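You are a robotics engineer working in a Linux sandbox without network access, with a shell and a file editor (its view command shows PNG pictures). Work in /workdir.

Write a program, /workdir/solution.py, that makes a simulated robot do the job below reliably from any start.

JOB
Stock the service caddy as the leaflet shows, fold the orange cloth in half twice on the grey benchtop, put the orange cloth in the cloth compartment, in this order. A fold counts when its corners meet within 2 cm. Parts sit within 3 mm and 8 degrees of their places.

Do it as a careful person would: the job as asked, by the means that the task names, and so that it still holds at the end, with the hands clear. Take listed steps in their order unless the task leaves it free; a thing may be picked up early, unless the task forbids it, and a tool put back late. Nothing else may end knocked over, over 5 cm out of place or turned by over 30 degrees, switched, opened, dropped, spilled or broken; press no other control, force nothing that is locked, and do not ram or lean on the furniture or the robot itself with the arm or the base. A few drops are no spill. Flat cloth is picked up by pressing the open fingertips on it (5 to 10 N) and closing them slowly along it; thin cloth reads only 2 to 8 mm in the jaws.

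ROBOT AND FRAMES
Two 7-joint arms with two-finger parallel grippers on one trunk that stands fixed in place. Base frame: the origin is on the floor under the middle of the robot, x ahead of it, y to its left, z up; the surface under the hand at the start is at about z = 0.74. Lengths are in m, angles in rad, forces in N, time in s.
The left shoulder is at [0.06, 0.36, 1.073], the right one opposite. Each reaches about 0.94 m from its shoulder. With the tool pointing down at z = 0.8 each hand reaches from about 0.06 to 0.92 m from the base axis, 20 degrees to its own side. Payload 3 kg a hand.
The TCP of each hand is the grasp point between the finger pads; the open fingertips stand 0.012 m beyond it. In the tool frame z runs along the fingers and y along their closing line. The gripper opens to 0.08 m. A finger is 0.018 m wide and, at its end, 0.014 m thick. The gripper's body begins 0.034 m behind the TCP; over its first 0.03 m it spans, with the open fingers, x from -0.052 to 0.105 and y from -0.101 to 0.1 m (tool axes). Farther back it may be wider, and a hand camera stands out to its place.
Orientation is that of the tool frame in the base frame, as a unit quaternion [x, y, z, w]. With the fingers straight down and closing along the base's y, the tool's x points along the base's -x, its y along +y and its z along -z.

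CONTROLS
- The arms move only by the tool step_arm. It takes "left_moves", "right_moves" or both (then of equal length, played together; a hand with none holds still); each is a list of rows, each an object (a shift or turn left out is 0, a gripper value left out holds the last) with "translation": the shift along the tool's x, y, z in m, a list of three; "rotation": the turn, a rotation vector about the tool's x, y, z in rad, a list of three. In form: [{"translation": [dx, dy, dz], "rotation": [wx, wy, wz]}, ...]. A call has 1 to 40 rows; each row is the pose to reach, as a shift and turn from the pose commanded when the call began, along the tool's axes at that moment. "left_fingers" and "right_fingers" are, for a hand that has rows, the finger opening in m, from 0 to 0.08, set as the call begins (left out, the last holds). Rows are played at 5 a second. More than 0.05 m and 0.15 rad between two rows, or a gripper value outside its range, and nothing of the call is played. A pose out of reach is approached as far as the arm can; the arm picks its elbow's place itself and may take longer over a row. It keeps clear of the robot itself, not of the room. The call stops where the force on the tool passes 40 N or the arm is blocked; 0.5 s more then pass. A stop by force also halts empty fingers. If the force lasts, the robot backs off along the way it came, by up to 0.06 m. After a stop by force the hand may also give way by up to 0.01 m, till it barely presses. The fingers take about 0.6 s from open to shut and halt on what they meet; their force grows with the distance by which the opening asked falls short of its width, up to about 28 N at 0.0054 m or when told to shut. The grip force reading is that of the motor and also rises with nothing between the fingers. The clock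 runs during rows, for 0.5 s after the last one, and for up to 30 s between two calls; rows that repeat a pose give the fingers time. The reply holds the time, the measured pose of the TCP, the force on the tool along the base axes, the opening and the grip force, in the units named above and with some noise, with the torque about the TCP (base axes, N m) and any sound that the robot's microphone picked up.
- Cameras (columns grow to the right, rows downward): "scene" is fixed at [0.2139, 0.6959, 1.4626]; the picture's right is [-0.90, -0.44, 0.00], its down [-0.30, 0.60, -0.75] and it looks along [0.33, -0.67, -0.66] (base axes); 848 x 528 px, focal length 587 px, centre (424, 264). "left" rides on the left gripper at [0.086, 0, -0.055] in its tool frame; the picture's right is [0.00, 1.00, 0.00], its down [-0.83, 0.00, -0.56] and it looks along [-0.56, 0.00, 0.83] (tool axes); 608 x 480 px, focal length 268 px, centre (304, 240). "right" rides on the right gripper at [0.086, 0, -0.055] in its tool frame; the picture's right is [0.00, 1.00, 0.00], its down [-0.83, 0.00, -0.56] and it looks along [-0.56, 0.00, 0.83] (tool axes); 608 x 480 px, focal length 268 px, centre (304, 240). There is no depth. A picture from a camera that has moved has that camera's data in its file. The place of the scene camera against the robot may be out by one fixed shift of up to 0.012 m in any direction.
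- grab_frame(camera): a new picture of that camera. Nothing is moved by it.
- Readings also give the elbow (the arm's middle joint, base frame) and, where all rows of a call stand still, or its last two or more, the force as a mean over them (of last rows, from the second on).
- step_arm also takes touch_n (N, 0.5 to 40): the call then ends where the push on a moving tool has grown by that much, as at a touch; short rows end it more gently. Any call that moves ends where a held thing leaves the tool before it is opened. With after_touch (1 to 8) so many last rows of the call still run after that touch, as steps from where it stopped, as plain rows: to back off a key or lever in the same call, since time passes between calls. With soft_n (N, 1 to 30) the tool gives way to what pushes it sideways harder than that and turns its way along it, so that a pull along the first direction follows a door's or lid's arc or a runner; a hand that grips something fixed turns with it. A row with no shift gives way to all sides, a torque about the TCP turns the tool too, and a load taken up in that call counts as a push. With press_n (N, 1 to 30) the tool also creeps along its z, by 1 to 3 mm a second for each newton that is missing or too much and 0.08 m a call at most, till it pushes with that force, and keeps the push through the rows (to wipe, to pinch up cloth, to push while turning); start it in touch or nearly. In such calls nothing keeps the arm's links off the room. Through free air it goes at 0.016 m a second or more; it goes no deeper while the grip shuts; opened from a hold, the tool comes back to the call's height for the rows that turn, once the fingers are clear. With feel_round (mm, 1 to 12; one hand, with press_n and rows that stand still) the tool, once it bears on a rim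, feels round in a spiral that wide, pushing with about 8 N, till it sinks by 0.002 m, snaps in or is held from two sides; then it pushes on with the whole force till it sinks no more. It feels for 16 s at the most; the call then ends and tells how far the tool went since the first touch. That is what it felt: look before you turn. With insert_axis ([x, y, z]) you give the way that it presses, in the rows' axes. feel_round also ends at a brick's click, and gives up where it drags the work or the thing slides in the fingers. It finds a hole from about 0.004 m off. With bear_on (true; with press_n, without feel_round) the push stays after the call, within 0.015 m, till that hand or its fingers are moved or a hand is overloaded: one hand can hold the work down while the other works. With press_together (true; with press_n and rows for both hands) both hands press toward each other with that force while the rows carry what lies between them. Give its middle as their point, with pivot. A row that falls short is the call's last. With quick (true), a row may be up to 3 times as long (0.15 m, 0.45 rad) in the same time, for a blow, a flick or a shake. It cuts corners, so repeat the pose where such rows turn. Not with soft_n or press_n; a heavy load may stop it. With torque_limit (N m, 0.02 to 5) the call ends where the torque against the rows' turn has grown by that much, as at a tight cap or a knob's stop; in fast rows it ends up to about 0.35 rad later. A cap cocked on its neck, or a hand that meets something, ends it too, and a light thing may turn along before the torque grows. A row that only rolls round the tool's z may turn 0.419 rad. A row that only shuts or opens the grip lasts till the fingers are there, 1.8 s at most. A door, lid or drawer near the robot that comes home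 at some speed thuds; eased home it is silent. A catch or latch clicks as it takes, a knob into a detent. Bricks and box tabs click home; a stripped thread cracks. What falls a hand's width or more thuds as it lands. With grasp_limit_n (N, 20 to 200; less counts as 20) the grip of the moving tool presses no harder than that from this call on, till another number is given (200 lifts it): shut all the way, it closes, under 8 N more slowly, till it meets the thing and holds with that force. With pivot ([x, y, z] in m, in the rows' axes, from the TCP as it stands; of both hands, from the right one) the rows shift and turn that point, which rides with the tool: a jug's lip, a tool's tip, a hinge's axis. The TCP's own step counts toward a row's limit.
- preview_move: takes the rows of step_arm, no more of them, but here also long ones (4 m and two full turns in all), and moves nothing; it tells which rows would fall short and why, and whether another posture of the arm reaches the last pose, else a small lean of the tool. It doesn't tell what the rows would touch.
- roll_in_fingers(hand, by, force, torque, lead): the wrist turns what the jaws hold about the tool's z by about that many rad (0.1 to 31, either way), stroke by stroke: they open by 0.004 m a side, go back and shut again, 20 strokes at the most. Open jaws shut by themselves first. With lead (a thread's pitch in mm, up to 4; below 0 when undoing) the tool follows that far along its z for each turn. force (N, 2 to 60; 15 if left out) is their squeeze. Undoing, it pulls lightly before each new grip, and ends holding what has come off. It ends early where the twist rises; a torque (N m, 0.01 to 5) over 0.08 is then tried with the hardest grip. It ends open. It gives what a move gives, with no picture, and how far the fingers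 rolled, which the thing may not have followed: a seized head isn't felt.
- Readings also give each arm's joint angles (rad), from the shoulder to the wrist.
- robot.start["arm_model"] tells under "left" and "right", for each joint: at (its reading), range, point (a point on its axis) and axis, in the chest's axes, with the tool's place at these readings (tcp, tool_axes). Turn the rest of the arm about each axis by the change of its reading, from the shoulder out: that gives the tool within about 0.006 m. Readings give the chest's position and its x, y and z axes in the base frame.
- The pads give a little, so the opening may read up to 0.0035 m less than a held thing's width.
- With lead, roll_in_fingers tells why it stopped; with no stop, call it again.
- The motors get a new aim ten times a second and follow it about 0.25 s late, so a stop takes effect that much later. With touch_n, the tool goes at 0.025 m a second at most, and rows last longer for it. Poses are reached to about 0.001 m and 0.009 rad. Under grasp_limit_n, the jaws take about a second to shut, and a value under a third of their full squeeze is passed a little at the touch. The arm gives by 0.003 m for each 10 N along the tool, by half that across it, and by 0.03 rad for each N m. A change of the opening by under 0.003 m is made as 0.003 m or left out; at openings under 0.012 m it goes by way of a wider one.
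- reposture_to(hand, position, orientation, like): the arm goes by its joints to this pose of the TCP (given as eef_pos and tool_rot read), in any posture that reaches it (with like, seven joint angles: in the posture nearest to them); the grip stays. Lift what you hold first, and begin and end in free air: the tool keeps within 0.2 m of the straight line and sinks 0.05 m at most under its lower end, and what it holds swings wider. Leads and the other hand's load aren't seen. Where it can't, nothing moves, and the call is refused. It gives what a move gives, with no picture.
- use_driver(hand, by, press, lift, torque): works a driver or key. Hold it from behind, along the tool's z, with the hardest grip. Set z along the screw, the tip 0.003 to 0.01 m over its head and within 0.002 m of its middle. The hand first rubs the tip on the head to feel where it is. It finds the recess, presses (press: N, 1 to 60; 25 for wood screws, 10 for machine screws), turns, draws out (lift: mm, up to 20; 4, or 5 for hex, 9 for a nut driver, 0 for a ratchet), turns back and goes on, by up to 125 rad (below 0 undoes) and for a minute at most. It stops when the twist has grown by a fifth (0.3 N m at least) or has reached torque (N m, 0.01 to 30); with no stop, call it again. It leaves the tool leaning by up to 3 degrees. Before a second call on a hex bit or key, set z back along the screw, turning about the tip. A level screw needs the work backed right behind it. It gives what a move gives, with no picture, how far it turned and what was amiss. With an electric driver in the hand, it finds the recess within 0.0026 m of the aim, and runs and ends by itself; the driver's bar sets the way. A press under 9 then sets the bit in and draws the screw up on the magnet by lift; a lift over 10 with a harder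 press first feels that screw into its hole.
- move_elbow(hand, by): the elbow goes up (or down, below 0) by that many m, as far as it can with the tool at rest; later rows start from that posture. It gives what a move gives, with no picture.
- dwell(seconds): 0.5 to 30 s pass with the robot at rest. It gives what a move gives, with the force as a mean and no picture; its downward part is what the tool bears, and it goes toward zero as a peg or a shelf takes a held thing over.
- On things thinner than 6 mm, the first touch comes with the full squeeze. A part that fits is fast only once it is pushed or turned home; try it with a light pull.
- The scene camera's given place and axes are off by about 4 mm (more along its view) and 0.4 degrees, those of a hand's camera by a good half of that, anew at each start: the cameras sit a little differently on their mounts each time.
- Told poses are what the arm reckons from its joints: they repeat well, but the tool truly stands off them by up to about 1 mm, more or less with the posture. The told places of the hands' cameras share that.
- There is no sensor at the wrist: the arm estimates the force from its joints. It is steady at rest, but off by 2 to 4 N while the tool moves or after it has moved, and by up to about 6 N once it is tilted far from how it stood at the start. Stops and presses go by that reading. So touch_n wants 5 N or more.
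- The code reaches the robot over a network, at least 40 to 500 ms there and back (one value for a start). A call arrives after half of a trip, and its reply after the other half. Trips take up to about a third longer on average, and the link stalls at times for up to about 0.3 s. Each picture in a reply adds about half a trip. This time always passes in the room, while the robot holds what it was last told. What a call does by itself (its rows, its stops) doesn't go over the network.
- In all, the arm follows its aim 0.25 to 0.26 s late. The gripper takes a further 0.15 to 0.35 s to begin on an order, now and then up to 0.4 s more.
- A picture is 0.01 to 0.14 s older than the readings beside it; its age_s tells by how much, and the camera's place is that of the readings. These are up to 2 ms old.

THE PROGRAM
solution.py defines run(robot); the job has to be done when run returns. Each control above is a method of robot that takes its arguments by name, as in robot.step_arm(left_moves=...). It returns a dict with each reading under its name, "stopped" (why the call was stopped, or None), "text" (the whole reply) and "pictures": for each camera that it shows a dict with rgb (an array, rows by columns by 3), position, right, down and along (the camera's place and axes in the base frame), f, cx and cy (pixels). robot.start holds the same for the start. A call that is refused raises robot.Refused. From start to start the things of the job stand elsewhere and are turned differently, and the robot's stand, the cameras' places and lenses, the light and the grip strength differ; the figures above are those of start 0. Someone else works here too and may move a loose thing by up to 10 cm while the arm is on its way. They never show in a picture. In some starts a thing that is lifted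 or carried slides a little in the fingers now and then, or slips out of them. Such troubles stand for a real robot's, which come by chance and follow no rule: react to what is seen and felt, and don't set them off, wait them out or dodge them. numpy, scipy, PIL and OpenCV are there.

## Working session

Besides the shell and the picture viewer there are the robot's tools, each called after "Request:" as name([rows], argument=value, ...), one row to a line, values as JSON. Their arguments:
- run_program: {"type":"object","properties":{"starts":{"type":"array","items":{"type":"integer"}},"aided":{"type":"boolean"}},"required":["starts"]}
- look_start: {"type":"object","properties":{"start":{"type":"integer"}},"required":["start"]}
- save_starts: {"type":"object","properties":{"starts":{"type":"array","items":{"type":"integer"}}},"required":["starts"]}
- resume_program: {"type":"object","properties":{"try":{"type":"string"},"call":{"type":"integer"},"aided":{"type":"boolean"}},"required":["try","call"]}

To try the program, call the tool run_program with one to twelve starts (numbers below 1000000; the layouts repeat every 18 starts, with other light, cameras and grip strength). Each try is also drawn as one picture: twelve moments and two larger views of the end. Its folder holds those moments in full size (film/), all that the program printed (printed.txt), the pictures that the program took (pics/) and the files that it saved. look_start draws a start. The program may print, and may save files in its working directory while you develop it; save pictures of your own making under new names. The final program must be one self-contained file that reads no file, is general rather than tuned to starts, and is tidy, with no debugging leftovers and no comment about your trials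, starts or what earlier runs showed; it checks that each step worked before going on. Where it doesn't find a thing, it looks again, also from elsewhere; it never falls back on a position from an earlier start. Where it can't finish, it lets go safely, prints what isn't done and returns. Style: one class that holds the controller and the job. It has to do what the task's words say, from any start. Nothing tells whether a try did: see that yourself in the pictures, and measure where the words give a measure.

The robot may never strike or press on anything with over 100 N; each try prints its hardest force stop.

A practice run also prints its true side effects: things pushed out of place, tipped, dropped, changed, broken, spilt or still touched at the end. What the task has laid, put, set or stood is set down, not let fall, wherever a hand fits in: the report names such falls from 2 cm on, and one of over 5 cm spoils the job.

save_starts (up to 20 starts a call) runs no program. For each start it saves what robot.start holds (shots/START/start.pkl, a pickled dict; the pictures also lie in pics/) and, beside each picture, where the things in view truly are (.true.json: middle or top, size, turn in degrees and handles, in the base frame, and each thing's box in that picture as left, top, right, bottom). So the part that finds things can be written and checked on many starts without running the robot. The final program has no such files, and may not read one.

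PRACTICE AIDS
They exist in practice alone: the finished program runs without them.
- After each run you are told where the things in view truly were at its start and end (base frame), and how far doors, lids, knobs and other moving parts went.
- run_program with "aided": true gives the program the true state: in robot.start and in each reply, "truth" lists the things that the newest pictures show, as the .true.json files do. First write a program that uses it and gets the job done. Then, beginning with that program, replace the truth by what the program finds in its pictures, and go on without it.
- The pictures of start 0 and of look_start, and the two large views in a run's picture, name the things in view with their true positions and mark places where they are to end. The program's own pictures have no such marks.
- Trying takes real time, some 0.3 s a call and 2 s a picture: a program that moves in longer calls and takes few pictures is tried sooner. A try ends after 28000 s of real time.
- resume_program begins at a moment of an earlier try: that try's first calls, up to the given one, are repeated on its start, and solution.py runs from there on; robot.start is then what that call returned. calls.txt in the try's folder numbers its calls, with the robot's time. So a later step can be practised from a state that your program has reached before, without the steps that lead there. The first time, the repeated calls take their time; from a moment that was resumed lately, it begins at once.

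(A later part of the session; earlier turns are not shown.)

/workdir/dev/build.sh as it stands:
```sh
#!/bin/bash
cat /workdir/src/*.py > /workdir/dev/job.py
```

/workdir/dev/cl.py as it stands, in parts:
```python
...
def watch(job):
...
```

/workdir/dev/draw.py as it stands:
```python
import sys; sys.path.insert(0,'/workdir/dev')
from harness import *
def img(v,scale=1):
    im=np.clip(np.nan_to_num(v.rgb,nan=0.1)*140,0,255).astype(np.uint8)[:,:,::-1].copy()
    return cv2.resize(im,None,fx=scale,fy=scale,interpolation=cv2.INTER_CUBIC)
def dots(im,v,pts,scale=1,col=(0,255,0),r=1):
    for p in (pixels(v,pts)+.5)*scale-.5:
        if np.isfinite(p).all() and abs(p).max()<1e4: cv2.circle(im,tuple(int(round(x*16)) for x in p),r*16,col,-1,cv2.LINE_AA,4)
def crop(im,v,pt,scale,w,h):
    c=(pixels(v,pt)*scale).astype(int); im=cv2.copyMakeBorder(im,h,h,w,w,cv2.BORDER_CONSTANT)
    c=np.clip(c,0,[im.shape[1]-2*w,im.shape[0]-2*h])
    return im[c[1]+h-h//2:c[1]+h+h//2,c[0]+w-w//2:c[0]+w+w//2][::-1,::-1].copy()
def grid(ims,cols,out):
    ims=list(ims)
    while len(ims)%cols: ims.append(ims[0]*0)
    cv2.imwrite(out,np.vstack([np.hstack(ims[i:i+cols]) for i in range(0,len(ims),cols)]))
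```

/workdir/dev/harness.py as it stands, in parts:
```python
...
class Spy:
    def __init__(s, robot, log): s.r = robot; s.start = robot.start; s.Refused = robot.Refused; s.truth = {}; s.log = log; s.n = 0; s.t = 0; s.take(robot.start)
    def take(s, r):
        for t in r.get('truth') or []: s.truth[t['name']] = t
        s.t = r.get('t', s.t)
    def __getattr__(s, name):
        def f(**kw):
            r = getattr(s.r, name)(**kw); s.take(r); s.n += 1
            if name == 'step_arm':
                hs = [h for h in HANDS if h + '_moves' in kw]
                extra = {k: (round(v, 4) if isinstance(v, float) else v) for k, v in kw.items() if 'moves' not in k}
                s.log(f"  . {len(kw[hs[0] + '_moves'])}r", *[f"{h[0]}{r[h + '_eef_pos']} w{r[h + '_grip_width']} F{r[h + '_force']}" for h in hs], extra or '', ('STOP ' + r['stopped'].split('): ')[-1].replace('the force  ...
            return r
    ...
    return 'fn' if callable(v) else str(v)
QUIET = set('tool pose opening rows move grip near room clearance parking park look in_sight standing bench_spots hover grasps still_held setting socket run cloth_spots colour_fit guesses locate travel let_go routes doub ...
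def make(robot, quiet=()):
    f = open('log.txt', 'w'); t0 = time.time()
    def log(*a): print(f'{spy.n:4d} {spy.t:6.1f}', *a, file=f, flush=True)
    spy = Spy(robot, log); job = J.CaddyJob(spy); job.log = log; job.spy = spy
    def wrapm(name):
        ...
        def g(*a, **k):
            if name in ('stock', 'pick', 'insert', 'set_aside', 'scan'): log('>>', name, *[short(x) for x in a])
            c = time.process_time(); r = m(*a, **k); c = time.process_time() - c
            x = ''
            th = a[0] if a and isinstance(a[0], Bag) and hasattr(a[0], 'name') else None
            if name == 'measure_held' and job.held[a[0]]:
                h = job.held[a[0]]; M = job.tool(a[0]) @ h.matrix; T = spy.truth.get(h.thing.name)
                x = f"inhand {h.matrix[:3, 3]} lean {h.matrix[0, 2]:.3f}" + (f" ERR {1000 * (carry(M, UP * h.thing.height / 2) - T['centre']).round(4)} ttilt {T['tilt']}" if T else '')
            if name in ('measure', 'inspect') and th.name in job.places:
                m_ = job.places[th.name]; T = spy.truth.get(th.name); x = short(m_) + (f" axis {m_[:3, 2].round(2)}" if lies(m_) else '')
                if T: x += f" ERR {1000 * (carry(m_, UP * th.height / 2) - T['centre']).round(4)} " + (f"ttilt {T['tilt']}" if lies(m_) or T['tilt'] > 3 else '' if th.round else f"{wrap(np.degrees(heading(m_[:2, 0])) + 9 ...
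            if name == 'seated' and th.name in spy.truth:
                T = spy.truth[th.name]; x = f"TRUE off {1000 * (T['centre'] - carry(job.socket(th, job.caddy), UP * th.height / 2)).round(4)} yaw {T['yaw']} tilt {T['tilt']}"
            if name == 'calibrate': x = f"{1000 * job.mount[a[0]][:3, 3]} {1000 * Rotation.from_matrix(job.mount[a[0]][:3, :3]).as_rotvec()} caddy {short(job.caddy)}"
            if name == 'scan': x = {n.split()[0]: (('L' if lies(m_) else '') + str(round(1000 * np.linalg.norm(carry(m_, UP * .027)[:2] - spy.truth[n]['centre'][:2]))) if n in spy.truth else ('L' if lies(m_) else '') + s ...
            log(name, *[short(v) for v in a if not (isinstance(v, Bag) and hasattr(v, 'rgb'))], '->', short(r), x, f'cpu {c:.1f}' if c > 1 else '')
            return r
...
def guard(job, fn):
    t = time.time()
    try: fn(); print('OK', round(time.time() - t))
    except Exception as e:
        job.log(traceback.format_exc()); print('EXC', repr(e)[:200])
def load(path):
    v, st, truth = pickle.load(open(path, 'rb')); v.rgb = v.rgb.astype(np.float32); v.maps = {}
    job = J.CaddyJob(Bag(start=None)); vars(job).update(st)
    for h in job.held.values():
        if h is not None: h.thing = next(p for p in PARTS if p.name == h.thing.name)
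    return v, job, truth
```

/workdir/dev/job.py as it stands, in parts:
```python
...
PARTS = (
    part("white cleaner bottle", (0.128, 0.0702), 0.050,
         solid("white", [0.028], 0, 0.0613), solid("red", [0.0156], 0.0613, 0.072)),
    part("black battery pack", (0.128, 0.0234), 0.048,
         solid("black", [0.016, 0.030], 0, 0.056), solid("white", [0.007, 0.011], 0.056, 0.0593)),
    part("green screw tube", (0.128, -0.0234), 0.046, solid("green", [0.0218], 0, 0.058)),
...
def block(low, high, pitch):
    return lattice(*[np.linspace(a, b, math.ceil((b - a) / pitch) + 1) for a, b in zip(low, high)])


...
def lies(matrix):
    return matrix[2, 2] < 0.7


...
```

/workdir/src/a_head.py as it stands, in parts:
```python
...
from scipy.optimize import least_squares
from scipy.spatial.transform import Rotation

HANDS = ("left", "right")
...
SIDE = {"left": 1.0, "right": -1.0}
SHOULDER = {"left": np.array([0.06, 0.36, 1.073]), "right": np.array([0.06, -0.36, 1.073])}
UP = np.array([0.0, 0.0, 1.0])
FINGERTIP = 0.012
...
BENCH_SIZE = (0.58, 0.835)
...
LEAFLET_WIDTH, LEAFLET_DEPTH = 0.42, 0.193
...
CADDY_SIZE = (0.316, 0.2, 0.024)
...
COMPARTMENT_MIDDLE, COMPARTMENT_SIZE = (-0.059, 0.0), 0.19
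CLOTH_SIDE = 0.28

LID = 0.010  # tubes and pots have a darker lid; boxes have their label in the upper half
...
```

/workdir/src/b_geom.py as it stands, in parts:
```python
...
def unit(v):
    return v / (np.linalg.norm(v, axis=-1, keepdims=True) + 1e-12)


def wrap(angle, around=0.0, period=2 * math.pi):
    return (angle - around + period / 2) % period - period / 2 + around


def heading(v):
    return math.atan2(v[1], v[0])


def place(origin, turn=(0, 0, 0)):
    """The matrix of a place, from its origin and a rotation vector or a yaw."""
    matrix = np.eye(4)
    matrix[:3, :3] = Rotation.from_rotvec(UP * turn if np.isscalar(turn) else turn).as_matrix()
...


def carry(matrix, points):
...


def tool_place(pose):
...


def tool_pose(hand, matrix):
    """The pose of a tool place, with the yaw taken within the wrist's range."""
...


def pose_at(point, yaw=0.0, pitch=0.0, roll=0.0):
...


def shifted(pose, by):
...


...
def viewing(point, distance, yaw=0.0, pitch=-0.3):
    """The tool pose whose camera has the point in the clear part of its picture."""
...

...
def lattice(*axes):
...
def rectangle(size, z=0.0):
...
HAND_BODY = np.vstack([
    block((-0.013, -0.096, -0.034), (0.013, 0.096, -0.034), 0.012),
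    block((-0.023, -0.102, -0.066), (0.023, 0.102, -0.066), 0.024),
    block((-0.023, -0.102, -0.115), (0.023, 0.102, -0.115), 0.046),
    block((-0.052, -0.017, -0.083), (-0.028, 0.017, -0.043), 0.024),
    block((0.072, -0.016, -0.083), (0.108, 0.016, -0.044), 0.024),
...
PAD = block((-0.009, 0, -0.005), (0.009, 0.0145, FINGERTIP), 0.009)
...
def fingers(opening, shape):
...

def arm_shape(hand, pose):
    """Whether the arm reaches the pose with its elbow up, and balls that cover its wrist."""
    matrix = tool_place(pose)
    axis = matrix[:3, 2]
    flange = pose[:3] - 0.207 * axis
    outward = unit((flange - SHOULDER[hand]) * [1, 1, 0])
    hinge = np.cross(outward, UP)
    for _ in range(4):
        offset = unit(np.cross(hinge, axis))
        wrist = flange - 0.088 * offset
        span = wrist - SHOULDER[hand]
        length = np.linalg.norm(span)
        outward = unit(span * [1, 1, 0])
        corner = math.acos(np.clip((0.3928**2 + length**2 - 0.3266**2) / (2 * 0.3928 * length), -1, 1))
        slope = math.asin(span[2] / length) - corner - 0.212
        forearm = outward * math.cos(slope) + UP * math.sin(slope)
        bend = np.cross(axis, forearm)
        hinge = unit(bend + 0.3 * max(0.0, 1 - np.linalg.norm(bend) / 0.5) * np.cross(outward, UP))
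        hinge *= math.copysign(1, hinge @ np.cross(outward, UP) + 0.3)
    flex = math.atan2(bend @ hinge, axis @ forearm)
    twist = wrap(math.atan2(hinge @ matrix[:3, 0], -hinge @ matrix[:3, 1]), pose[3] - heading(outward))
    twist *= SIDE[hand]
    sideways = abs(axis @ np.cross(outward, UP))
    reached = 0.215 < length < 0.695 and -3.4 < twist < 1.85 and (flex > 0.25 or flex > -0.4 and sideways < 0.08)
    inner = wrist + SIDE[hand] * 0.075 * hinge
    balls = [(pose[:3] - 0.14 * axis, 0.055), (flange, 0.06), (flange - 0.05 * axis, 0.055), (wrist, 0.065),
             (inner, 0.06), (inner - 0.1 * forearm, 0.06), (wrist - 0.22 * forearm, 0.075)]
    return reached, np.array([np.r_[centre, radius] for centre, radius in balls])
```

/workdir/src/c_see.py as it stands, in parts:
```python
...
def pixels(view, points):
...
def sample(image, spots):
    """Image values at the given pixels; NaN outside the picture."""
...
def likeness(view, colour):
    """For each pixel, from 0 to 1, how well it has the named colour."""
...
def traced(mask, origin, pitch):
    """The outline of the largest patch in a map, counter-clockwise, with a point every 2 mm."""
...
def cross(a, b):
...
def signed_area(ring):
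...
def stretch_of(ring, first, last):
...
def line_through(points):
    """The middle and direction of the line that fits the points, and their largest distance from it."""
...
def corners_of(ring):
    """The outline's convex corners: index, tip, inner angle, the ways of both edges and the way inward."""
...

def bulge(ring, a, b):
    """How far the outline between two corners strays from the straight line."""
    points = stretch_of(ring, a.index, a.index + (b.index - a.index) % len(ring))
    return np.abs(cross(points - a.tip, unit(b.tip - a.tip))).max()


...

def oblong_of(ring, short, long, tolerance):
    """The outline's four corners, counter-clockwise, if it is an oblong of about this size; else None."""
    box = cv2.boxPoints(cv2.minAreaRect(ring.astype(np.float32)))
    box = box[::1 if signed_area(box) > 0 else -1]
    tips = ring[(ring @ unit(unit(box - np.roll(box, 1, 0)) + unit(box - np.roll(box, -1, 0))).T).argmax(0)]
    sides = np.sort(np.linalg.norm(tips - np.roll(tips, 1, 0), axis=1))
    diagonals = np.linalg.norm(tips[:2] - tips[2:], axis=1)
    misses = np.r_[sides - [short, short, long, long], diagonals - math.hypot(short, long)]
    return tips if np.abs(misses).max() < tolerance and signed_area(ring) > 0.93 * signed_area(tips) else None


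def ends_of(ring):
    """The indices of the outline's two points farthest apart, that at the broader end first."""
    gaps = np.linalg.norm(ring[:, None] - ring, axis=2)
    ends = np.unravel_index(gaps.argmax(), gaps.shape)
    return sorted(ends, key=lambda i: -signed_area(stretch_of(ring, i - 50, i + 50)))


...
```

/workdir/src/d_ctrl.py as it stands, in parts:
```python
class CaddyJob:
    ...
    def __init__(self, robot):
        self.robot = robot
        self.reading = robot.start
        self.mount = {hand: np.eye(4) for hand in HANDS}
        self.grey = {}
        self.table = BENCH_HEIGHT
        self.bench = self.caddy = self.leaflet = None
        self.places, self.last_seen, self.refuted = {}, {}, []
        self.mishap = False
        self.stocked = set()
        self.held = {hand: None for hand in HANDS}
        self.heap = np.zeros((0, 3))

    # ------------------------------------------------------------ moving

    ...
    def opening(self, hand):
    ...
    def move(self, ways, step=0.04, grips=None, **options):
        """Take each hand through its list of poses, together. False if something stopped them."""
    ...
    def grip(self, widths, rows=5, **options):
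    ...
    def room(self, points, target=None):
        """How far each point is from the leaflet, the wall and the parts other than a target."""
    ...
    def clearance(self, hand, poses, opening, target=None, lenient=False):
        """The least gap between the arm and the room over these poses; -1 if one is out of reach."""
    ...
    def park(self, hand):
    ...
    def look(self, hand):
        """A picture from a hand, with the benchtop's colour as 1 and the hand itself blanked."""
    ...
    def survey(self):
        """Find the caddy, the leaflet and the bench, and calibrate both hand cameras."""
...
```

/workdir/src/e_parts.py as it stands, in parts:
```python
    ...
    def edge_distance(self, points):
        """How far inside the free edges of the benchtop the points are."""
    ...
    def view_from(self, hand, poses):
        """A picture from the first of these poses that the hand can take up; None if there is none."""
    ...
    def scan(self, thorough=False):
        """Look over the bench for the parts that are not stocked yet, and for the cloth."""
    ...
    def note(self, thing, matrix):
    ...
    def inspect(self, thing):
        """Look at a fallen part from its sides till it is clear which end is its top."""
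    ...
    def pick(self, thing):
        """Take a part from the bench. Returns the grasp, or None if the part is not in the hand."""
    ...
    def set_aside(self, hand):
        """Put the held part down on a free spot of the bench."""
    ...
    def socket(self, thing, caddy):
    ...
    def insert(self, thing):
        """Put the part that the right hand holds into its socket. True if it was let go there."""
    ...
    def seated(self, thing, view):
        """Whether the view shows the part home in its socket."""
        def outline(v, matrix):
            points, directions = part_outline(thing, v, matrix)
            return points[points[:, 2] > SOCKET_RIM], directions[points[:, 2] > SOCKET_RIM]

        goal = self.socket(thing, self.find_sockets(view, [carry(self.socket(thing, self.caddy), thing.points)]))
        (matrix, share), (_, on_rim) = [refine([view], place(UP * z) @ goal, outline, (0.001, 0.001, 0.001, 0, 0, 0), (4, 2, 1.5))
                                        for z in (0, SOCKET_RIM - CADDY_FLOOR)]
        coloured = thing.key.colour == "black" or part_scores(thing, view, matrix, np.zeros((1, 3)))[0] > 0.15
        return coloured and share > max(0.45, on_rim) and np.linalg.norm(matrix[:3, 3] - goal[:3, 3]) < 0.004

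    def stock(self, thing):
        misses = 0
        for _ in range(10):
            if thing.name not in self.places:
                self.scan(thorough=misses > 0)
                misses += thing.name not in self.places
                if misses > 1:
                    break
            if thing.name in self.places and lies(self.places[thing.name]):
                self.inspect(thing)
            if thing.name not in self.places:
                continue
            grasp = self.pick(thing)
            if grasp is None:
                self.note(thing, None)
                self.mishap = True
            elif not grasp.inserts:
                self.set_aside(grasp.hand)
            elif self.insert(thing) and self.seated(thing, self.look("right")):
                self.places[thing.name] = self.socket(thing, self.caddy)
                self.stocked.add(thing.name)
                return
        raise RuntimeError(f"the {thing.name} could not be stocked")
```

```bash
cd /workdir; python - <<'E'
def sub(path, a, b, n=1):
    s=open(path).read(); assert s.count(a)>=1, a; open(path,'w').write(s.replace(a,b,n))
s=open('src/c_see.py').read()
a=s.index('def bulge(ring'); b=s.index('def oblong_of')
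s=s[:a]+'''def straight_run(ring, corner, way):
    """How many points of the outline run straight on from a corner, forward (1) or backward (-1)."""
    points = ring[(corner.index + way * np.arange(3, 170)) % len(ring)]
    return next((n for n in range(12, len(points)) if line_through(points[:n])[2] > 0.006), len(points)) + 2


def hems_of(ring):
    """Pairs of spots to pinch on what looks like one hem, from a corner on, each with a merit."""
    corners, found = [c for c in corners_of(ring) if 1.05 < c.angle < 1.95], []
    for a, b in itertools.permutations(corners, 2):
        points = stretch_of(ring, a.index, a.index + (b.index - a.index) % len(ring))
        bulge = np.abs(cross(points - a.tip, unit(b.tip - a.tip))).max()
        short = CLOTH_SIDE - 0.006 - np.linalg.norm(a.tip - b.tip)
        misfit = max(short / 0.04, -short / 0.015) + bulge / 0.04 + abs(a.angle - 1.55) + abs(b.angle - 1.55)
        found.append(Bag(holds=[corner_hold(a), corner_hold(b)], whole=True, merit=3 - misfit))
    for corner, way in itertools.product(corners, (1, -1)):
        run = straight_run(ring, corner, way)
        if 58 < run < 146:
            merit = 0.6 + min(run, 110) / 110 - 1.5 * abs(corner.angle - 1.55)
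            found += [Bag(holds=[corner_hold(corner), rim_hold(ring, corner.index + way * count)], whole=False,
                          merit=merit - 0.002 * abs(count - 80)) for count in {min(run - 8, n) for n in (70, 85, 100)}]
    return [hem for hem in found if hem.merit > 0.9]


'''+s[b:]
a=s.index('def ends_of')
s=s[:a]+'''def corner_hold(corner):
    """Where to pinch a corner, and the heading across which the fingers close best."""
    return corner.tip + 0.016 * corner.inward, heading(corner.inward)


def rim_hold(ring, index):
    points = stretch_of(ring, index - 12, index + 12)
    chord = unit(points[-1] - points[0])
    return points[12] + 0.016 * chord[::-1] * [-1, 1], heading(chord)


def tips_of(ring):
    """Single spots to pinch, each with a merit: corners that are sharp and stick out come first."""
    middle = ring.mean(0)
    return ([Bag(holds=[corner_hold(c)], merit=0.3 - 0.5 * max(0.0, c.angle - 1.6) + 3 * np.linalg.norm(c.tip - middle))
             for c in corners_of(ring)] + [Bag(holds=[rim_hold(ring, i)], merit=-0.5) for i in range(0, len(ring), 30)])
'''
open('src/c_see.py','w').write(s)
sub('src/b_geom.py','''def arm_shape(hand, pose):''','''def hand_balls(hand, pose):
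    return np.vstack([np.c_[carry(tool_place(pose), HAND_BODY), np.full(len(HAND_BODY), 0.004)], arm_shape(hand, pose)[1]])


def gap_between(poses):
    """The gap between the two hands with their wrists."""
    left, right = [hand_balls(hand, poses[hand]) for hand in HANDS]
    return (np.linalg.norm(left[:, None, :3] - right[:, :3], axis=2) - left[:, 3:] - right[:, 3]).min()


def at_ease(hand, point, yaw):
    """The pose at a point that leans no more than the arm needs, far out or close to its shoulder."""
    outward = (point - SHOULDER[hand]) * [1, 1, 0]
    least = -math.asin(np.clip((0.34 - np.linalg.norm(outward)) / 0.207, 0, 0.6))
    for lean in np.arange(least, 1.0, 0.05):
        pose = tool_pose(hand, place(point, lean * np.cross(unit(outward), UP)) @ tool_place(pose_at((0, 0, 0), yaw)))
        if least < 0 or arm_shape(hand, shifted(pose, 0.02 * unit(outward)))[0]:
            return pose
    return pose


def arm_shape(hand, pose):''')
sub('src/a_head.py','CLOTH_SIDE = 0.28\n','CLOTH_SIDE = 0.283\nPINCH = 0.026  # the opening with which the fingertips are set on the cloth\n')
E
cat > src/f_cloth.py <<'E'

    # ------------------------------------------------------------ handling the cloth

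    def free_top(self):
        """The corners (near right, far left) of the benchtop between its edges, the leaflet and the caddy."""
        foot = carry(self.leaflet, lattice([0], [-LEAFLET_WIDTH / 2, LEAFLET_WIDTH / 2], [0]))[:, 0].mean()
        right = carry(self.caddy, rectangle(CADDY_SIZE))[:, 1].max()
        near, left, _ = carry(self.bench, [-BENCH_SIZE[0] / 2, BENCH_SIZE[1] / 2, 0])
        return np.array([near, right]), np.array([min(foot, near + 0.42), left])

    def over(self, spot, height=0.0):
        """The TCP's place when the fingertips are this high over a spot of the bench."""
        return np.r_[spot[:2], self.table + FINGERTIP + height]

    def upward(self, hand, height):
        pose = self.pose(hand)
        return pose if pose[2] > self.table + height else at_ease(hand, self.over(pose, height), pose[3])

    def see_cloth(self):
        """The outline of the cloth as both hands see it from above; None if they do not."""
        low, high = self.free_top()
        goals = {hand: viewing(np.r_[(low + high) / 2 + [0, SIDE[hand] * 0.16], self.table], 0.36, 0, -0.25) for hand in HANDS}
        self.move({hand: [self.upward(hand, 0.2), goals[hand]] for hand in HANDS})
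        views = [self.look(hand) for hand in HANDS]
        axes = [np.arange(a, b, 0.001) for a, b in zip(low - [0.02, 0.24], high + [0.1, 0.02])]
        spots = lattice(*axes, [self.table + 0.002])
        shown = np.fmin(*[sample(likeness(view, "orange"), pixels(view, spots)) for view in views])
        self.views = views
        return traced(shown.reshape(len(axes[0]), -1) > 0.5, spots[0, :2], 0.001)

    def pinch_options(self, hand, spot, yaw, height=0.0):
        """The poses for a pinch that the room allows, with their costs, the best first."""
        natural, found = 0.6 * heading(spot - SHOULDER[hand][:2]) - SIDE[hand] * 0.4, []
        for turn in np.arange(-8, 8) * math.pi / 8:
            for pitch in (0, 0.2, 0.4, -0.25):
                pose = tool_pose(hand, tool_place(pose_at(self.over(spot, height), yaw + turn, pitch)))
                borne = self.edge_distance(carry(tool_place(pose), np.vstack(fingers(PINCH, PAD[:, 1:2] * 0)))).min() > 0
                if borne and self.clearance(hand, [pose, shifted(pose, UP * 0.03)], PINCH, "cloth") > 0.006:
                    found.append((abs(wrap(turn, 0, math.pi)) + 3 * abs(pitch) + 0.3 * abs(pose[3] - natural), pose))
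                    break
        return sorted(found, key=lambda option: option[0])

    def pinch_poses(self, holds):
        """The best poses, by hand, to pinch the cloth at one or two spots; None if there are none."""
        options = []
        for hands in itertools.permutations(HANDS, len(holds)):
            for choice in itertools.product(*[self.pinch_options(hand, *hold) for hand, hold in zip(hands, holds)]):
                poses = {hand: pose for hand, (_, pose) in zip(hands, choice)}
                stretch = sum(np.linalg.norm((pose[:3] - SHOULDER[hand])[:2]) for hand, pose in poses.items())
                options.append((sum(cost for cost, _ in choice) + 3 * stretch, poses))
        options.sort(key=lambda option: option[0])
        return next((poses for _, poses in options
                     if len(poses) == 1 or poses["left"][1] > poses["right"][1] - 0.06 and gap_between(poses) > 0.012), None)

    def pinch(self, poses):
        """Pinch the cloth up with these hands. If one of them misses it, all let go."""
        for hand in set(HANDS) - set(poses):
            self.park(hand)
        ways = {hand: [self.upward(hand, 0.18), at_ease(hand, self.over(pose, 0.18), pose[3]), shifted(pose, UP * 0.03)]
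                for hand, pose in poses.items()}
        taken = self.move(ways, grips={hand: PINCH for hand in poses})
        for hand, pose in poses.items():
            taken = taken and self.near(hand, shifted(pose, UP * 0.03), 0.006)
            if taken:
                self.move({hand: [shifted(pose, UP * 0.003)]}, step=0.005, touch_n=10)
                self.grip({hand: PINCH}, 4, press_n=7)
                self.grip({hand: 0}, 2, press_n=7)
                if self.reading["stopped"]:
                    self.grip({hand: 0})
                taken = 0.0007 < self.opening(hand) < 0.015
        if not taken:
            self.release(list(poses))
        return taken

    def release(self, hands):
        self.grip({hand: PINCH for hand in hands}, 4)
        self.move({hand: [self.upward(hand, 0.07)] for hand in hands}, step=0.02)

    def lead(self, ways, step):
        """Take the held cloth along these ways. If that fails, it is put down over the bench."""
        if self.move(ways, step) and all(self.near(hand, way[-1], 0.012) and self.opening(hand) > 0.0005
                                         for hand, way in ways.items()):
            return True
        low, high = self.free_top()
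        middle = np.mean([self.pose(hand)[:2] for hand in ways if self.opening(hand) > 0.0005] or [low], axis=0)
        shift = np.clip(middle, low + 0.13, high - 0.13) - middle
        spots = {hand: np.clip(self.pose(hand)[:2] + shift, low + 0.03, high - 0.06) for hand in ways}
        self.move({hand: [at_ease(hand, self.over(spot, height), self.pose(hand)[3])
                          for height in (max(0.05, self.pose(hand)[2] - self.over(spot)[2]), 0.04)]
                   for hand, spot in spots.items()}, 0.025)
        self.release(list(ways))
        return False

    def hang(self, hands, bulk, spot, length):
        """Peel the held cloth off the bench from over its bulk, till it hangs free over the spot."""
        start = {hand: self.pose(hand) for hand in hands}
        middle = np.mean([pose[:2] for pose in start.values()], axis=0)
        turn = wrap(math.pi / 2 - heading(start["left"] - start["right"])) if len(hands) > 1 else 0.0
        bulk = np.clip(bulk, *[corner + inset for corner, inset in zip(self.free_top(), (0.12, -0.12))])
        course = ((middle, 0.02, 0), ((middle + bulk) / 2, 0.3 * length, 0.2), ((middle + 3 * bulk) / 4, 0.6 * length, 0.5),
                  ((bulk + spot) / 2, 0.9 * length, 0.8), (spot, length, 1))
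        ways = {}
        for hand, pose in start.items():
            yaw = SIDE[hand] * np.clip(SIDE[hand] * (pose[3] + turn), -2.2, 0.9) if len(hands) > 1 else -SIDE[hand] * 0.6
            ways[hand] = [at_ease(hand, self.over(centre + carry(place((0, 0, 0), share * turn), np.r_[pose[:2] - middle, 0])[:2], height),
                                  pose[3] + share * (yaw - pose[3])) for centre, height, share in course]
            ways[hand] += ways[hand][-1:] * 6
        return self.lead(ways, 0.025)

    def lay(self, hands, shift, length):
        """Lay the hanging cloth down, so that it trails behind the hands as they go by the shift."""
        distance = np.linalg.norm(shift)
        drag = distance - length
        course = ((0.03 + 0.2 * max(0, drag), length - 0.02), (0.07 + 0.5 * max(0, drag), length - 0.06),
                  (distance - 0.04, 0.03 - min(0, drag)), (distance, 0.006 - min(0, drag)))
        start = {hand: self.pose(hand) for hand in hands}
        return self.lead({hand: [at_ease(hand, self.over(pose[:2] + along * unit(shift), height), pose[3])
                                 for along, height in course] for hand, pose in start.items()}, 0.02)

    def draw_out(self, hands, bulk):
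        """Hang the cloth from one point and lay it along the bench: its lowest corner trails."""
        low, high = self.free_top()
        return (self.hang(hands, bulk, np.array([(low[0] + high[0]) / 2, low[1] + 0.04]), 0.395)
                and self.lay(hands, np.array([0, high[1] - low[1] - 0.085]), 0.38))

    def spread(self, bulk, whole):
        """Hang the cloth from two points of a hem and lay it down toward the robot."""
        low, high = self.free_top()
        length = CLOTH_SIDE + (-0.012 if whole else 0.01)
        spot = np.array([high[0] - 0.015, np.clip(0, low[1] + 0.2, high[1] - 0.2)])
        distance = min(spot[0] - low[0] - 0.02, length + 0.06)
        return self.hang(HANDS, bulk, spot, length + 0.012) and self.lay(HANDS, np.array([-distance, 0]), length)

    def flatten(self):
        """Spread the cloth out flat. Returns its corners."""
        for _ in range(12):
            ring = self.see_cloth()
            if ring is None:
                continue
            square = oblong_of(ring, CLOTH_SIDE, CLOTH_SIDE, 0.016)
            if square is not None:
                return square
            plans = sorted(hems_of(ring) + tips_of(ring), key=lambda plan: -plan.merit - 0.1 * self.chance.normal())
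            for plan in plans:
                poses = self.pinch_poses(plan.holds)
                if poses is not None:
                    break
            self.log("PLAN", short(plan), round(signed_area(ring) / CLOTH_SIDE**2, 2))
            if poses is not None and self.pinch(poses):
                if self.spread(ring.mean(0), plan.whole) if len(poses) > 1 else self.draw_out(list(poses), ring.mean(0)):
                    self.release(list(poses))
        raise RuntimeError("the cloth could not be spread out")

    def turn_over(self, goals, rise):
        """Carry the held cloth in an arc to these poses and let it go there."""
        share = (1 - np.cos(np.linspace(0, math.pi, 21)[1:])) / 2
        arcs = {}
        for hand, goal in goals.items():
            line = [shifted(self.pose(hand) + t * (goal - self.pose(hand)), UP * 2 * rise * math.sqrt(t * (1 - t))) for t in share]
            arcs[hand] = [pose + min(1, 6 * (1 - t)) * (at_ease(hand, pose[:3], pose[3]) - pose) for pose, t in zip(line, share)]
        if self.lead(arcs, 0.025):
            self.release(list(goals))

    def first_fold(self, corners):
        """Lay the near edge on the far one."""
        corners = np.roll(corners, -np.argmin((corners + np.roll(corners, -1, 0))[:, 0]), 0)
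        inward = unit(corners.mean(0) - corners)
        poses = self.pinch_poses([(corners[i] + 0.016 * inward[i], heading(inward[i])) for i in (0, 1)])
        if poses is None or not self.pinch(poses):
            return False
        goals = {hand: self.pinch_options(hand, corners[i] + 0.016 * inward[i], poses[hand][3], 0.006)[0][1] for hand, i in zip(HANDS, (3, 2))}
        self.turn_over(goals, 0.115)
        return True

    def second_fold(self, corners):
        """Lay the left end on the right one."""
        corners = np.roll(corners, -np.argmax((corners + np.roll(corners, -1, 0))[:, 1]), 0)
        spots = [corners[far] + 0.06 * unit(corners[near] - corners[far]) + 0.014 * unit(corners[3 - far] - corners[far])
                 for far, near in ((0, 1), (3, 2))]
        poses = self.pinch_poses([(spots[0], heading(spots[1] - spots[0]))])
        if poses is None or not self.pinch(poses):
            return False
        self.turn_over({hand: pose_at(self.over(spots[1], 0.012), *pose[3:]) for hand, pose in poses.items()}, 0.11)
        return True
E
python - <<'E'
def sub(path, a, b, n=1):
    s=open(path).read(); assert s.count(a)>=1, a; open(path,'w').write(s.replace(a,b,n))
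sub('/workdir/src/d_ctrl.py',"        self.heap = np.zeros((0, 3))\n","        self.heap = np.zeros((0, 3))\n        self.chance = np.random.default_rng(0)\n")
sub('/workdir/src/f_cloth.py',"np.vstack(fingers(PINCH, PAD[:, 1:2] * 0))","np.vstack(fingers(PINCH, np.zeros((1, 3))))")
sub('/workdir/src/f_cloth.py','self.log("PLAN", short(plan), ','self.log("PLAN", plan, ')
h='/workdir/dev/harness.py'
sub(h,"            r = getattr(s.r, name)(**kw); s.take(r); s.n += 1\n","            if s.t > s.cap: raise TimeoutError('cap')\n            r = getattr(s.r, name)(**kw); s.take(r); s.n += 1\n")
sub(h,"s.n = 0; s.t = 0;","s.n = 0; s.t = 0; s.cap = 1e9;")
sub(h,"[f'{k}:{v}' for k, v in r.items() if 'sound' in k or 'heard' in k or 'short' in k] or '')","[f'{k[:30]}:{str(v)[:90]}' for k, v in r.items() if 'sound' in k or 'heard' in k or 'short' in k or 'out of reach' in k] or '')")
sub(h,"view_from approach'","view_from approach free_top over upward edge_distance cloth_distance on_support pinch_options'")
sub(h,"def log(*a): print(f'{spy.n:4d} {spy.t:6.1f}', *a, file=f, flush=True)","def log(*a): print(f'{spy.n:4d} {spy.t:6.1f}', *[short(x) if isinstance(x, Bag) else x for x in a], file=f, flush=True)")
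E
sh dev/build.sh; cat > /tmp/t.py <<'E'
import sys; sys.path.insert(0,'/workdir/dev')
from draw import *
import glob,time
for run,n in (('14',158),('14',170),('14',184),('17',202),('17',216),('7',196),('7',210),('6',188),('6',202),('9',269),('9',307),('2',173),('15',192)):
    v,job,T=load(f'runs/013_start{run}/views/{n:04d}.pkl'); ring,T=pickle.load(open(f'runs/013_start{run}/cloth/{n:04d}.pkl','rb'))
    job.places={k:v for k,v in job.places.items() if k in job.stocked}
    t=time.time(); s=''
    for plan in sorted(hems_of(ring)+tips_of(ring),key=lambda p:-p.merit):
        poses=job.pinch_poses(plan.holds)
        s+=f" [{len(plan.holds)}{'W' if getattr(plan,'whole',0) else ''} m{plan.merit:.1f} d{np.linalg.norm(plan.holds[0][0]-plan.holds[-1][0]):.2f} true{[int(1000*np.linalg.norm(np.array(T['own_corners'])[:,:2]-h[0],axis=1).min()) for h in plan.holds]}]"
        if poses: break
    print(run,n,s,{h[0]:p[[0,1,3,4]].round(2).tolist() for h,p in poses.items()},round(time.time()-t,1))
E
python /tmp/t.py
```

```text
14 158  [1 m0.6 d0.00 true[53]] {'r': [0.32, -0.28, 0.36, -0.25]} 0.1
14 170  [2W m1.6 d0.26 true[87, 30]] {'l': [0.3, -0.09, -0.28, -0.0], 'r': [0.43, -0.32, 1.69, -0.0]} 0.2
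14 184  [2W m2.1 d0.26 true[19, 18]] {'l': [0.43, 0.12, -1.08, -0.0], 'r': [0.36, -0.14, 0.61, -0.0]} 0.1
17 202  [2 m1.4 d0.16 true[17, 34]] [2 m1.4 d0.13 true[17, 25]] [2 m1.4 d0.17 true[17, 23]] [2 m1.1 d0.15 true[11, 123]] [2 m1.0 d0.12 true[11, 110]] [2 m1.0 d0.09 true[17, 107]] [2 m1.0 d0.18 true[11, 118]] [1 m0.9 d0.00 true[11]] {'r': [0.6, -0.22, 1.65, -0.0]} 2.9
17 216  [2W m1.7 d0.27 true[17, 15]] {'r': [0.59, -0.02, -0.6, -0.0], 'l': [0.53, 0.24, -2.03, -0.0]} 0.2
7 196  [2 m1.0 d0.15 true[18, 29]] [2 m0.9 d0.12 true[18, 31]] [1 m0.9 d0.00 true[21]] {'l': [0.47, 0.28, -1.34, -0.0]} 1.0
7 210  [2 m1.4 d0.16 true[18, 89]] [2 m1.4 d0.13 true[18, 84]] [2 m1.4 d0.19 true[18, 61]] {'l': [0.48, 0.02, -0.05, -0.0], 'r': [0.34, -0.12, 1.04, -0.0]} 1.0
6 188  [2 m1.1 d0.13 true[17, 104]] [2 m1.1 d0.12 true[17, 104]] [2 m1.0 d0.11 true[17, 91]] [1 m0.9 d0.00 true[45]] {'r': [0.54, -0.24, 1.49, -0.0]} 1.7
6 202  [2 m1.5 d0.16 true[42, 53]] [2 m1.4 d0.12 true[42, 51]] [2 m1.4 d0.19 true[42, 70]] [2 m1.3 d0.16 true[19, 25]] [2 m1.3 d0.13 true[19, 12]] [2 m1.3 d0.19 true[19, 53]] [1 m0.7 d0.00 true[42]] {'r': [0.64, -0.07, 0.93, -0.0]} 4.7
9 269  [2 m1.5 d0.16 true[18, 121]] [2 m1.5 d0.13 true[18, 123]] [2 m1.4 d0.18 true[18, 92]] {'l': [0.5, 0.05, 1.29, -0.25], 'r': [0.6, -0.11, -1.73, -0.25]} 1.4
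9 307  [2W m2.4 d0.24 true[16, 16]] [2 m1.5 d0.16 true[16, 98]] [2 m1.5 d0.16 true[16, 31]] {'l': [0.67, 0.11, 0.42, -0.0], 'r': [0.67, -0.05, 3.49, -0.25]} 1.7
2 173  [2 m1.4 d0.15 true[19, 100]] {'l': [0.33, -0.05, -0.84, -0.0], 'r': [0.34, -0.21, 1.67, -0.0]} 0.1
15 192  [2W m1.9 d0.25 true[14, 22]] {'r': [0.44, -0.19, 1.8, -0.0], 'l': [0.48, 0.06, 0.27, -0.0]} 0.2
```

```bash
cd /workdir; python - <<'E'
def sub(path, a, b, n=1):
    s=open(path).read(); assert s.count(a)>=1, a; open(path,'w').write(s.replace(a,b,n))
sub('src/b_geom.py','''def gap_between(poses):
    """The gap between the two hands with their wrists."""
    left, right = [hand_balls(hand, poses[hand]) for hand in HANDS]
    return (np.linalg.norm(left[:, None, :3] - right[:, :3], axis=2) - left[:, 3:] - right[:, 3]).min()
''','''def gap_between(balls, others):
    return (cdist(balls[:, :3], others[:, :3]) - balls[:, 3:] - others[:, 3]).min()
''')
sub('src/a_head.py','from scipy.spatial.transform','from scipy.spatial.distance import cdist\nfrom scipy.spatial.transform')
s=open('src/f_cloth.py').read()
a=s.index('    def pinch_options'); b=s.index('    def pinch(self')
s=s[:a]+'''    def pinch_options(self, hand, spot, yaw, height=0.0):
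        """The ways to pinch at a spot that the room allows, the best first: upright and with this yaw."""
        reach, found = spot - SHOULDER[hand][:2], []
        for turn, pitch in itertools.product(np.arange(-8, 8) * math.pi / 8, (0, 0.2, 0.4, -0.2, -0.4)):
            pose = tool_pose(hand, tool_place(pose_at(self.over(spot, height), yaw + turn, pitch)))
            twist = SIDE[hand] * (pose[3] - 0.6 * heading(reach)) + 0.4
            tips = carry(tool_place(pose), np.vstack(fingers(PINCH, np.zeros((1, 3)))))
            if (abs(twist) < 1.9 and self.edge_distance(tips).min() > 0
                    and self.clearance(hand, [pose, shifted(pose, UP * 0.03)], PINCH, "cloth") > 0.006):
                cost = abs(wrap(turn, 0, math.pi)) + 3 * abs(pitch) + 0.3 * abs(twist) + 3 * np.linalg.norm(reach)
                found.append(Bag(hand=hand, pose=pose, cost=cost, balls=hand_balls(hand, pose)))
        return sorted(found, key=lambda option: option.cost)

    def pinch_poses(self, holds):
        """The best poses, by hand, to pinch the cloth at one or two spots; None if there are none."""
        choices = []
        for hands in itertools.permutations(HANDS, len(holds)):
            if sum(SIDE[hand] * spot[1] for hand, (spot, _) in zip(hands, holds)) > -0.04 or len(holds) == 1:
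                choices += itertools.product(*[self.pinch_options(hand, *hold) for hand, hold in zip(hands, holds)])
        for choice in sorted(choices, key=lambda options: sum(option.cost for option in options)):
            if len(choice) == 1 or gap_between(choice[0].balls, choice[1].balls) > 0.01:
                return {option.hand: option.pose for option in choice}
        return None

'''+s[b:]
s=s.replace("0.006)[0][1] for","0.006)[0].pose for")
open('src/f_cloth.py','w').write(s)
E
sh dev/build.sh; python /tmp/t.py
```

```text
14 158  [1 m0.6 d0.00 true[53]] {'r': [0.32, -0.28, 0.36, -0.2]} 0.2
14 170  [2W m1.6 d0.26 true[87, 30]] {'l': [0.3, -0.09, -0.28, -0.0], 'r': [0.43, -0.32, 1.69, -0.0]} 0.2
14 184  [2W m2.1 d0.26 true[19, 18]] {'l': [0.43, 0.12, -1.08, -0.0], 'r': [0.36, -0.14, 0.61, -0.0]} 0.2
17 202  [2 m1.4 d0.16 true[17, 34]] {'l': [0.64, 0.11, -1.62, -0.0], 'r': [0.52, 0.0, 0.77, 0.4]} 0.2
17 216  [2W m1.7 d0.27 true[17, 15]] {'r': [0.59, -0.02, -0.6, -0.0], 'l': [0.53, 0.24, -2.03, -0.0]} 0.2
7 196  [2 m1.0 d0.15 true[18, 29]] {'r': [0.43, -0.08, 0.79, 0.2], 'l': [0.55, 0.01, -2.66, -0.2]} 0.2
7 210  [2 m1.4 d0.16 true[18, 89]] {'l': [0.48, 0.02, -0.05, -0.0], 'r': [0.36, -0.09, 0.79, 0.2]} 0.2
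6 188  [2 m1.1 d0.13 true[17, 104]] {'l': [0.64, 0.0, 0.65, -0.4], 'r': [0.62, -0.13, 1.13, -0.0]} 0.2
6 202  [2 m1.5 d0.16 true[42, 53]] {'l': [0.64, -0.07, -2.21, 0.4], 'r': [0.48, -0.11, 0.23, 0.2]} 0.5
9 269  [2 m1.5 d0.16 true[18, 121]] {'l': [0.5, 0.05, -0.67, 0.2], 'r': [0.58, -0.08, 2.15, -0.0]} 0.2
9 307  [2W m2.4 d0.24 true[16, 16]] {'l': [0.67, 0.11, 0.81, -0.0], 'r': [0.43, 0.09, 2.47, -0.2]} 0.4
2 173  [2 m1.4 d0.15 true[19, 100]] {'l': [0.33, -0.05, -0.84, -0.0], 'r': [0.34, -0.21, 1.67, -0.0]} 0.2
15 192  [2W m1.9 d0.25 true[14, 22]] {'r': [0.44, -0.19, 1.8, -0.0], 'l': [0.48, 0.06, 0.27, -0.0]} 0.2
```

```bash
cd /workdir; python - <<'E'
def sub(path, a, b, n=1):
    s=open(path).read(); assert s.count(a)>=1, a; open(path,'w').write(s.replace(a,b,n))
sub('src/f_cloth.py','''    def flatten(self):
''','''    def take_cloth(self, plans):
        """Pinch the cloth as the best plan that the room allows has it. Returns that plan, or None."""
        for plan in sorted(plans, key=lambda plan: -plan.merit - 0.1 * self.chance.normal()):
            poses = self.pinch_poses(plan.holds)
            if poses is not None:
                plan.hands = list(poses)
                self.log("PLAN", plan)
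                return plan if self.pinch(poses) else None
        return None

    def shift_cloth(self):
        """Lift the cloth off whatever it may hide, and heap it up on the freest spot of the bench."""
        ring = self.see_cloth()
        plan = None if ring is None else self.take_cloth(tips_of(ring))
        if plan is None:
            return False
        (hand,), bulk, (low, high) = plan.hands, ring.mean(0), self.free_top()
        spots = block(np.r_[low + 0.13, self.table + 0.02], np.r_[high - [0.1, 0.13], self.table + 0.02], 0.01)
        spot = spots[np.argmax(np.minimum(self.room(spots), np.linalg.norm(spots[:, :2] - bulk, axis=1) - 0.09))]
        course = ((bulk, 0.45), (spot, 0.45), (spot, 0.25), (spot, 0.05))
        if (self.hang([hand], bulk, bulk, 0.395) and
                self.lead({hand: [at_ease(hand, self.over(*point), self.pose(hand)[3]) for point in course]}, 0.02)):
            self.release([hand])
        self.mishap, self.refuted = True, []
        return True

    def flatten(self):
''')
s=open('src/f_cloth.py').read()
a=s.index('            plans = sorted(hems_of'); b=s.index('        raise RuntimeError("the cloth could not be spread out")')
s=s[:a]+'''            plan, bulk = self.take_cloth(hems_of(ring) + tips_of(ring)), ring.mean(0)
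            if plan and (self.spread(bulk, plan.whole) if len(plan.hands) > 1 else self.draw_out(plan.hands, bulk)):
                self.release(plan.hands)
'''+s[b:]
open('src/f_cloth.py','w').write(s)
s=open('src/e_parts.py').read()
a=s.index('    def stock(self')
s=s[:a]+'''    def search(self, thing, setbacks):
        """Look for a part, the harder the more often it has been missed: in its socket and under the cloth too."""
        if thing.name in self.last_seen and setbacks == 1 and self.check_socket(thing):
            return
        if setbacks >= 2 and setbacks % 2 == 0:
            any(self.shift_cloth() for _ in range(3))
        self.scan(thorough=setbacks % 2 == 1)

    def check_socket(self, thing):
        """Whether a look from above shows the part in its socket; it then counts as stocked."""
        goal = self.socket(thing, self.caddy)
        view = self.view_from("right", [viewing(goal[:3, 3] + UP * 0.03, distance, 1.2, 0.1) for distance in (0.17, 0.2, 0.25)])
        return view is not None and self.seated(thing, view)

    def stock(self, thing):
        setbacks = 0
        for _ in range(14):
            if thing.name not in self.places:
                self.search(thing, setbacks)
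                setbacks += 1
            if thing.name in self.places and lies(self.places[thing.name]):
                self.inspect(thing)
            if thing.name in self.places and thing.name not in self.stocked:
                grasp = self.pick(thing)
                if grasp is None:
                    self.note(thing, None)
                    self.mishap = True
                elif not grasp.inserts:
                    self.set_aside(grasp.hand)
                elif self.insert(thing):
                    self.seated(thing, self.look("right"))
            if thing.name in self.stocked:
                return
            if setbacks > 7:
                break
        raise RuntimeError(f"the {thing.name} could not be stocked")
'''
s=s.replace('''        return coloured and share > max(0.45, on_rim) and np.linalg.norm(matrix[:3, 3] - goal[:3, 3]) < 0.004
''','''        if coloured and share > max(0.45, on_rim) and np.linalg.norm(matrix[:3, 3] - goal[:3, 3]) < 0.004:
            self.places[thing.name] = self.socket(thing, self.caddy)
            self.stocked.add(thing.name)
        return thing.name in self.stocked
''').replace('"""Whether the view shows the part home in its socket."""','"""Whether the view shows the part home in its socket; it then counts as stocked."""').replace('"""Whether a look from above shows the part in its socket; it then counts as stocked."""','"""Whether a look from above shows the part in its socket."""')
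open('src/e_parts.py','w').write(s)
sub('dev/harness.py',"            log(name, *[short(v)","            if name in ('pinch','hang','lay','release') and 'orange cloth' in spy.truth: x = 'OC ' + str(spy.truth['orange cloth']['own_corners'])\n            log(name, *[short(v)")
E
sh dev/build.sh; cat > solution.py <<'E'
import sys
sys.path.insert(0, '/workdir/dev')
from cl import *
def run(robot):
    job = make(robot,quiet=('lead','pinch_poses','take_cloth')); watch(job); job.spy.cap=800
    def go():
        job.survey(); job.scan()
        for th in PARTS: job.stock(th)
        job.log('STOCKED')
        c=job.flatten(); job.log('FLAT')
        job.first_fold(c)
        ring=job.see_cloth(); c=oblong_of(ring,.14,.28,.05)
        job.second_fold(c); job.see_cloth()
    guard(job, go)
E
```

```text
(no output)
```

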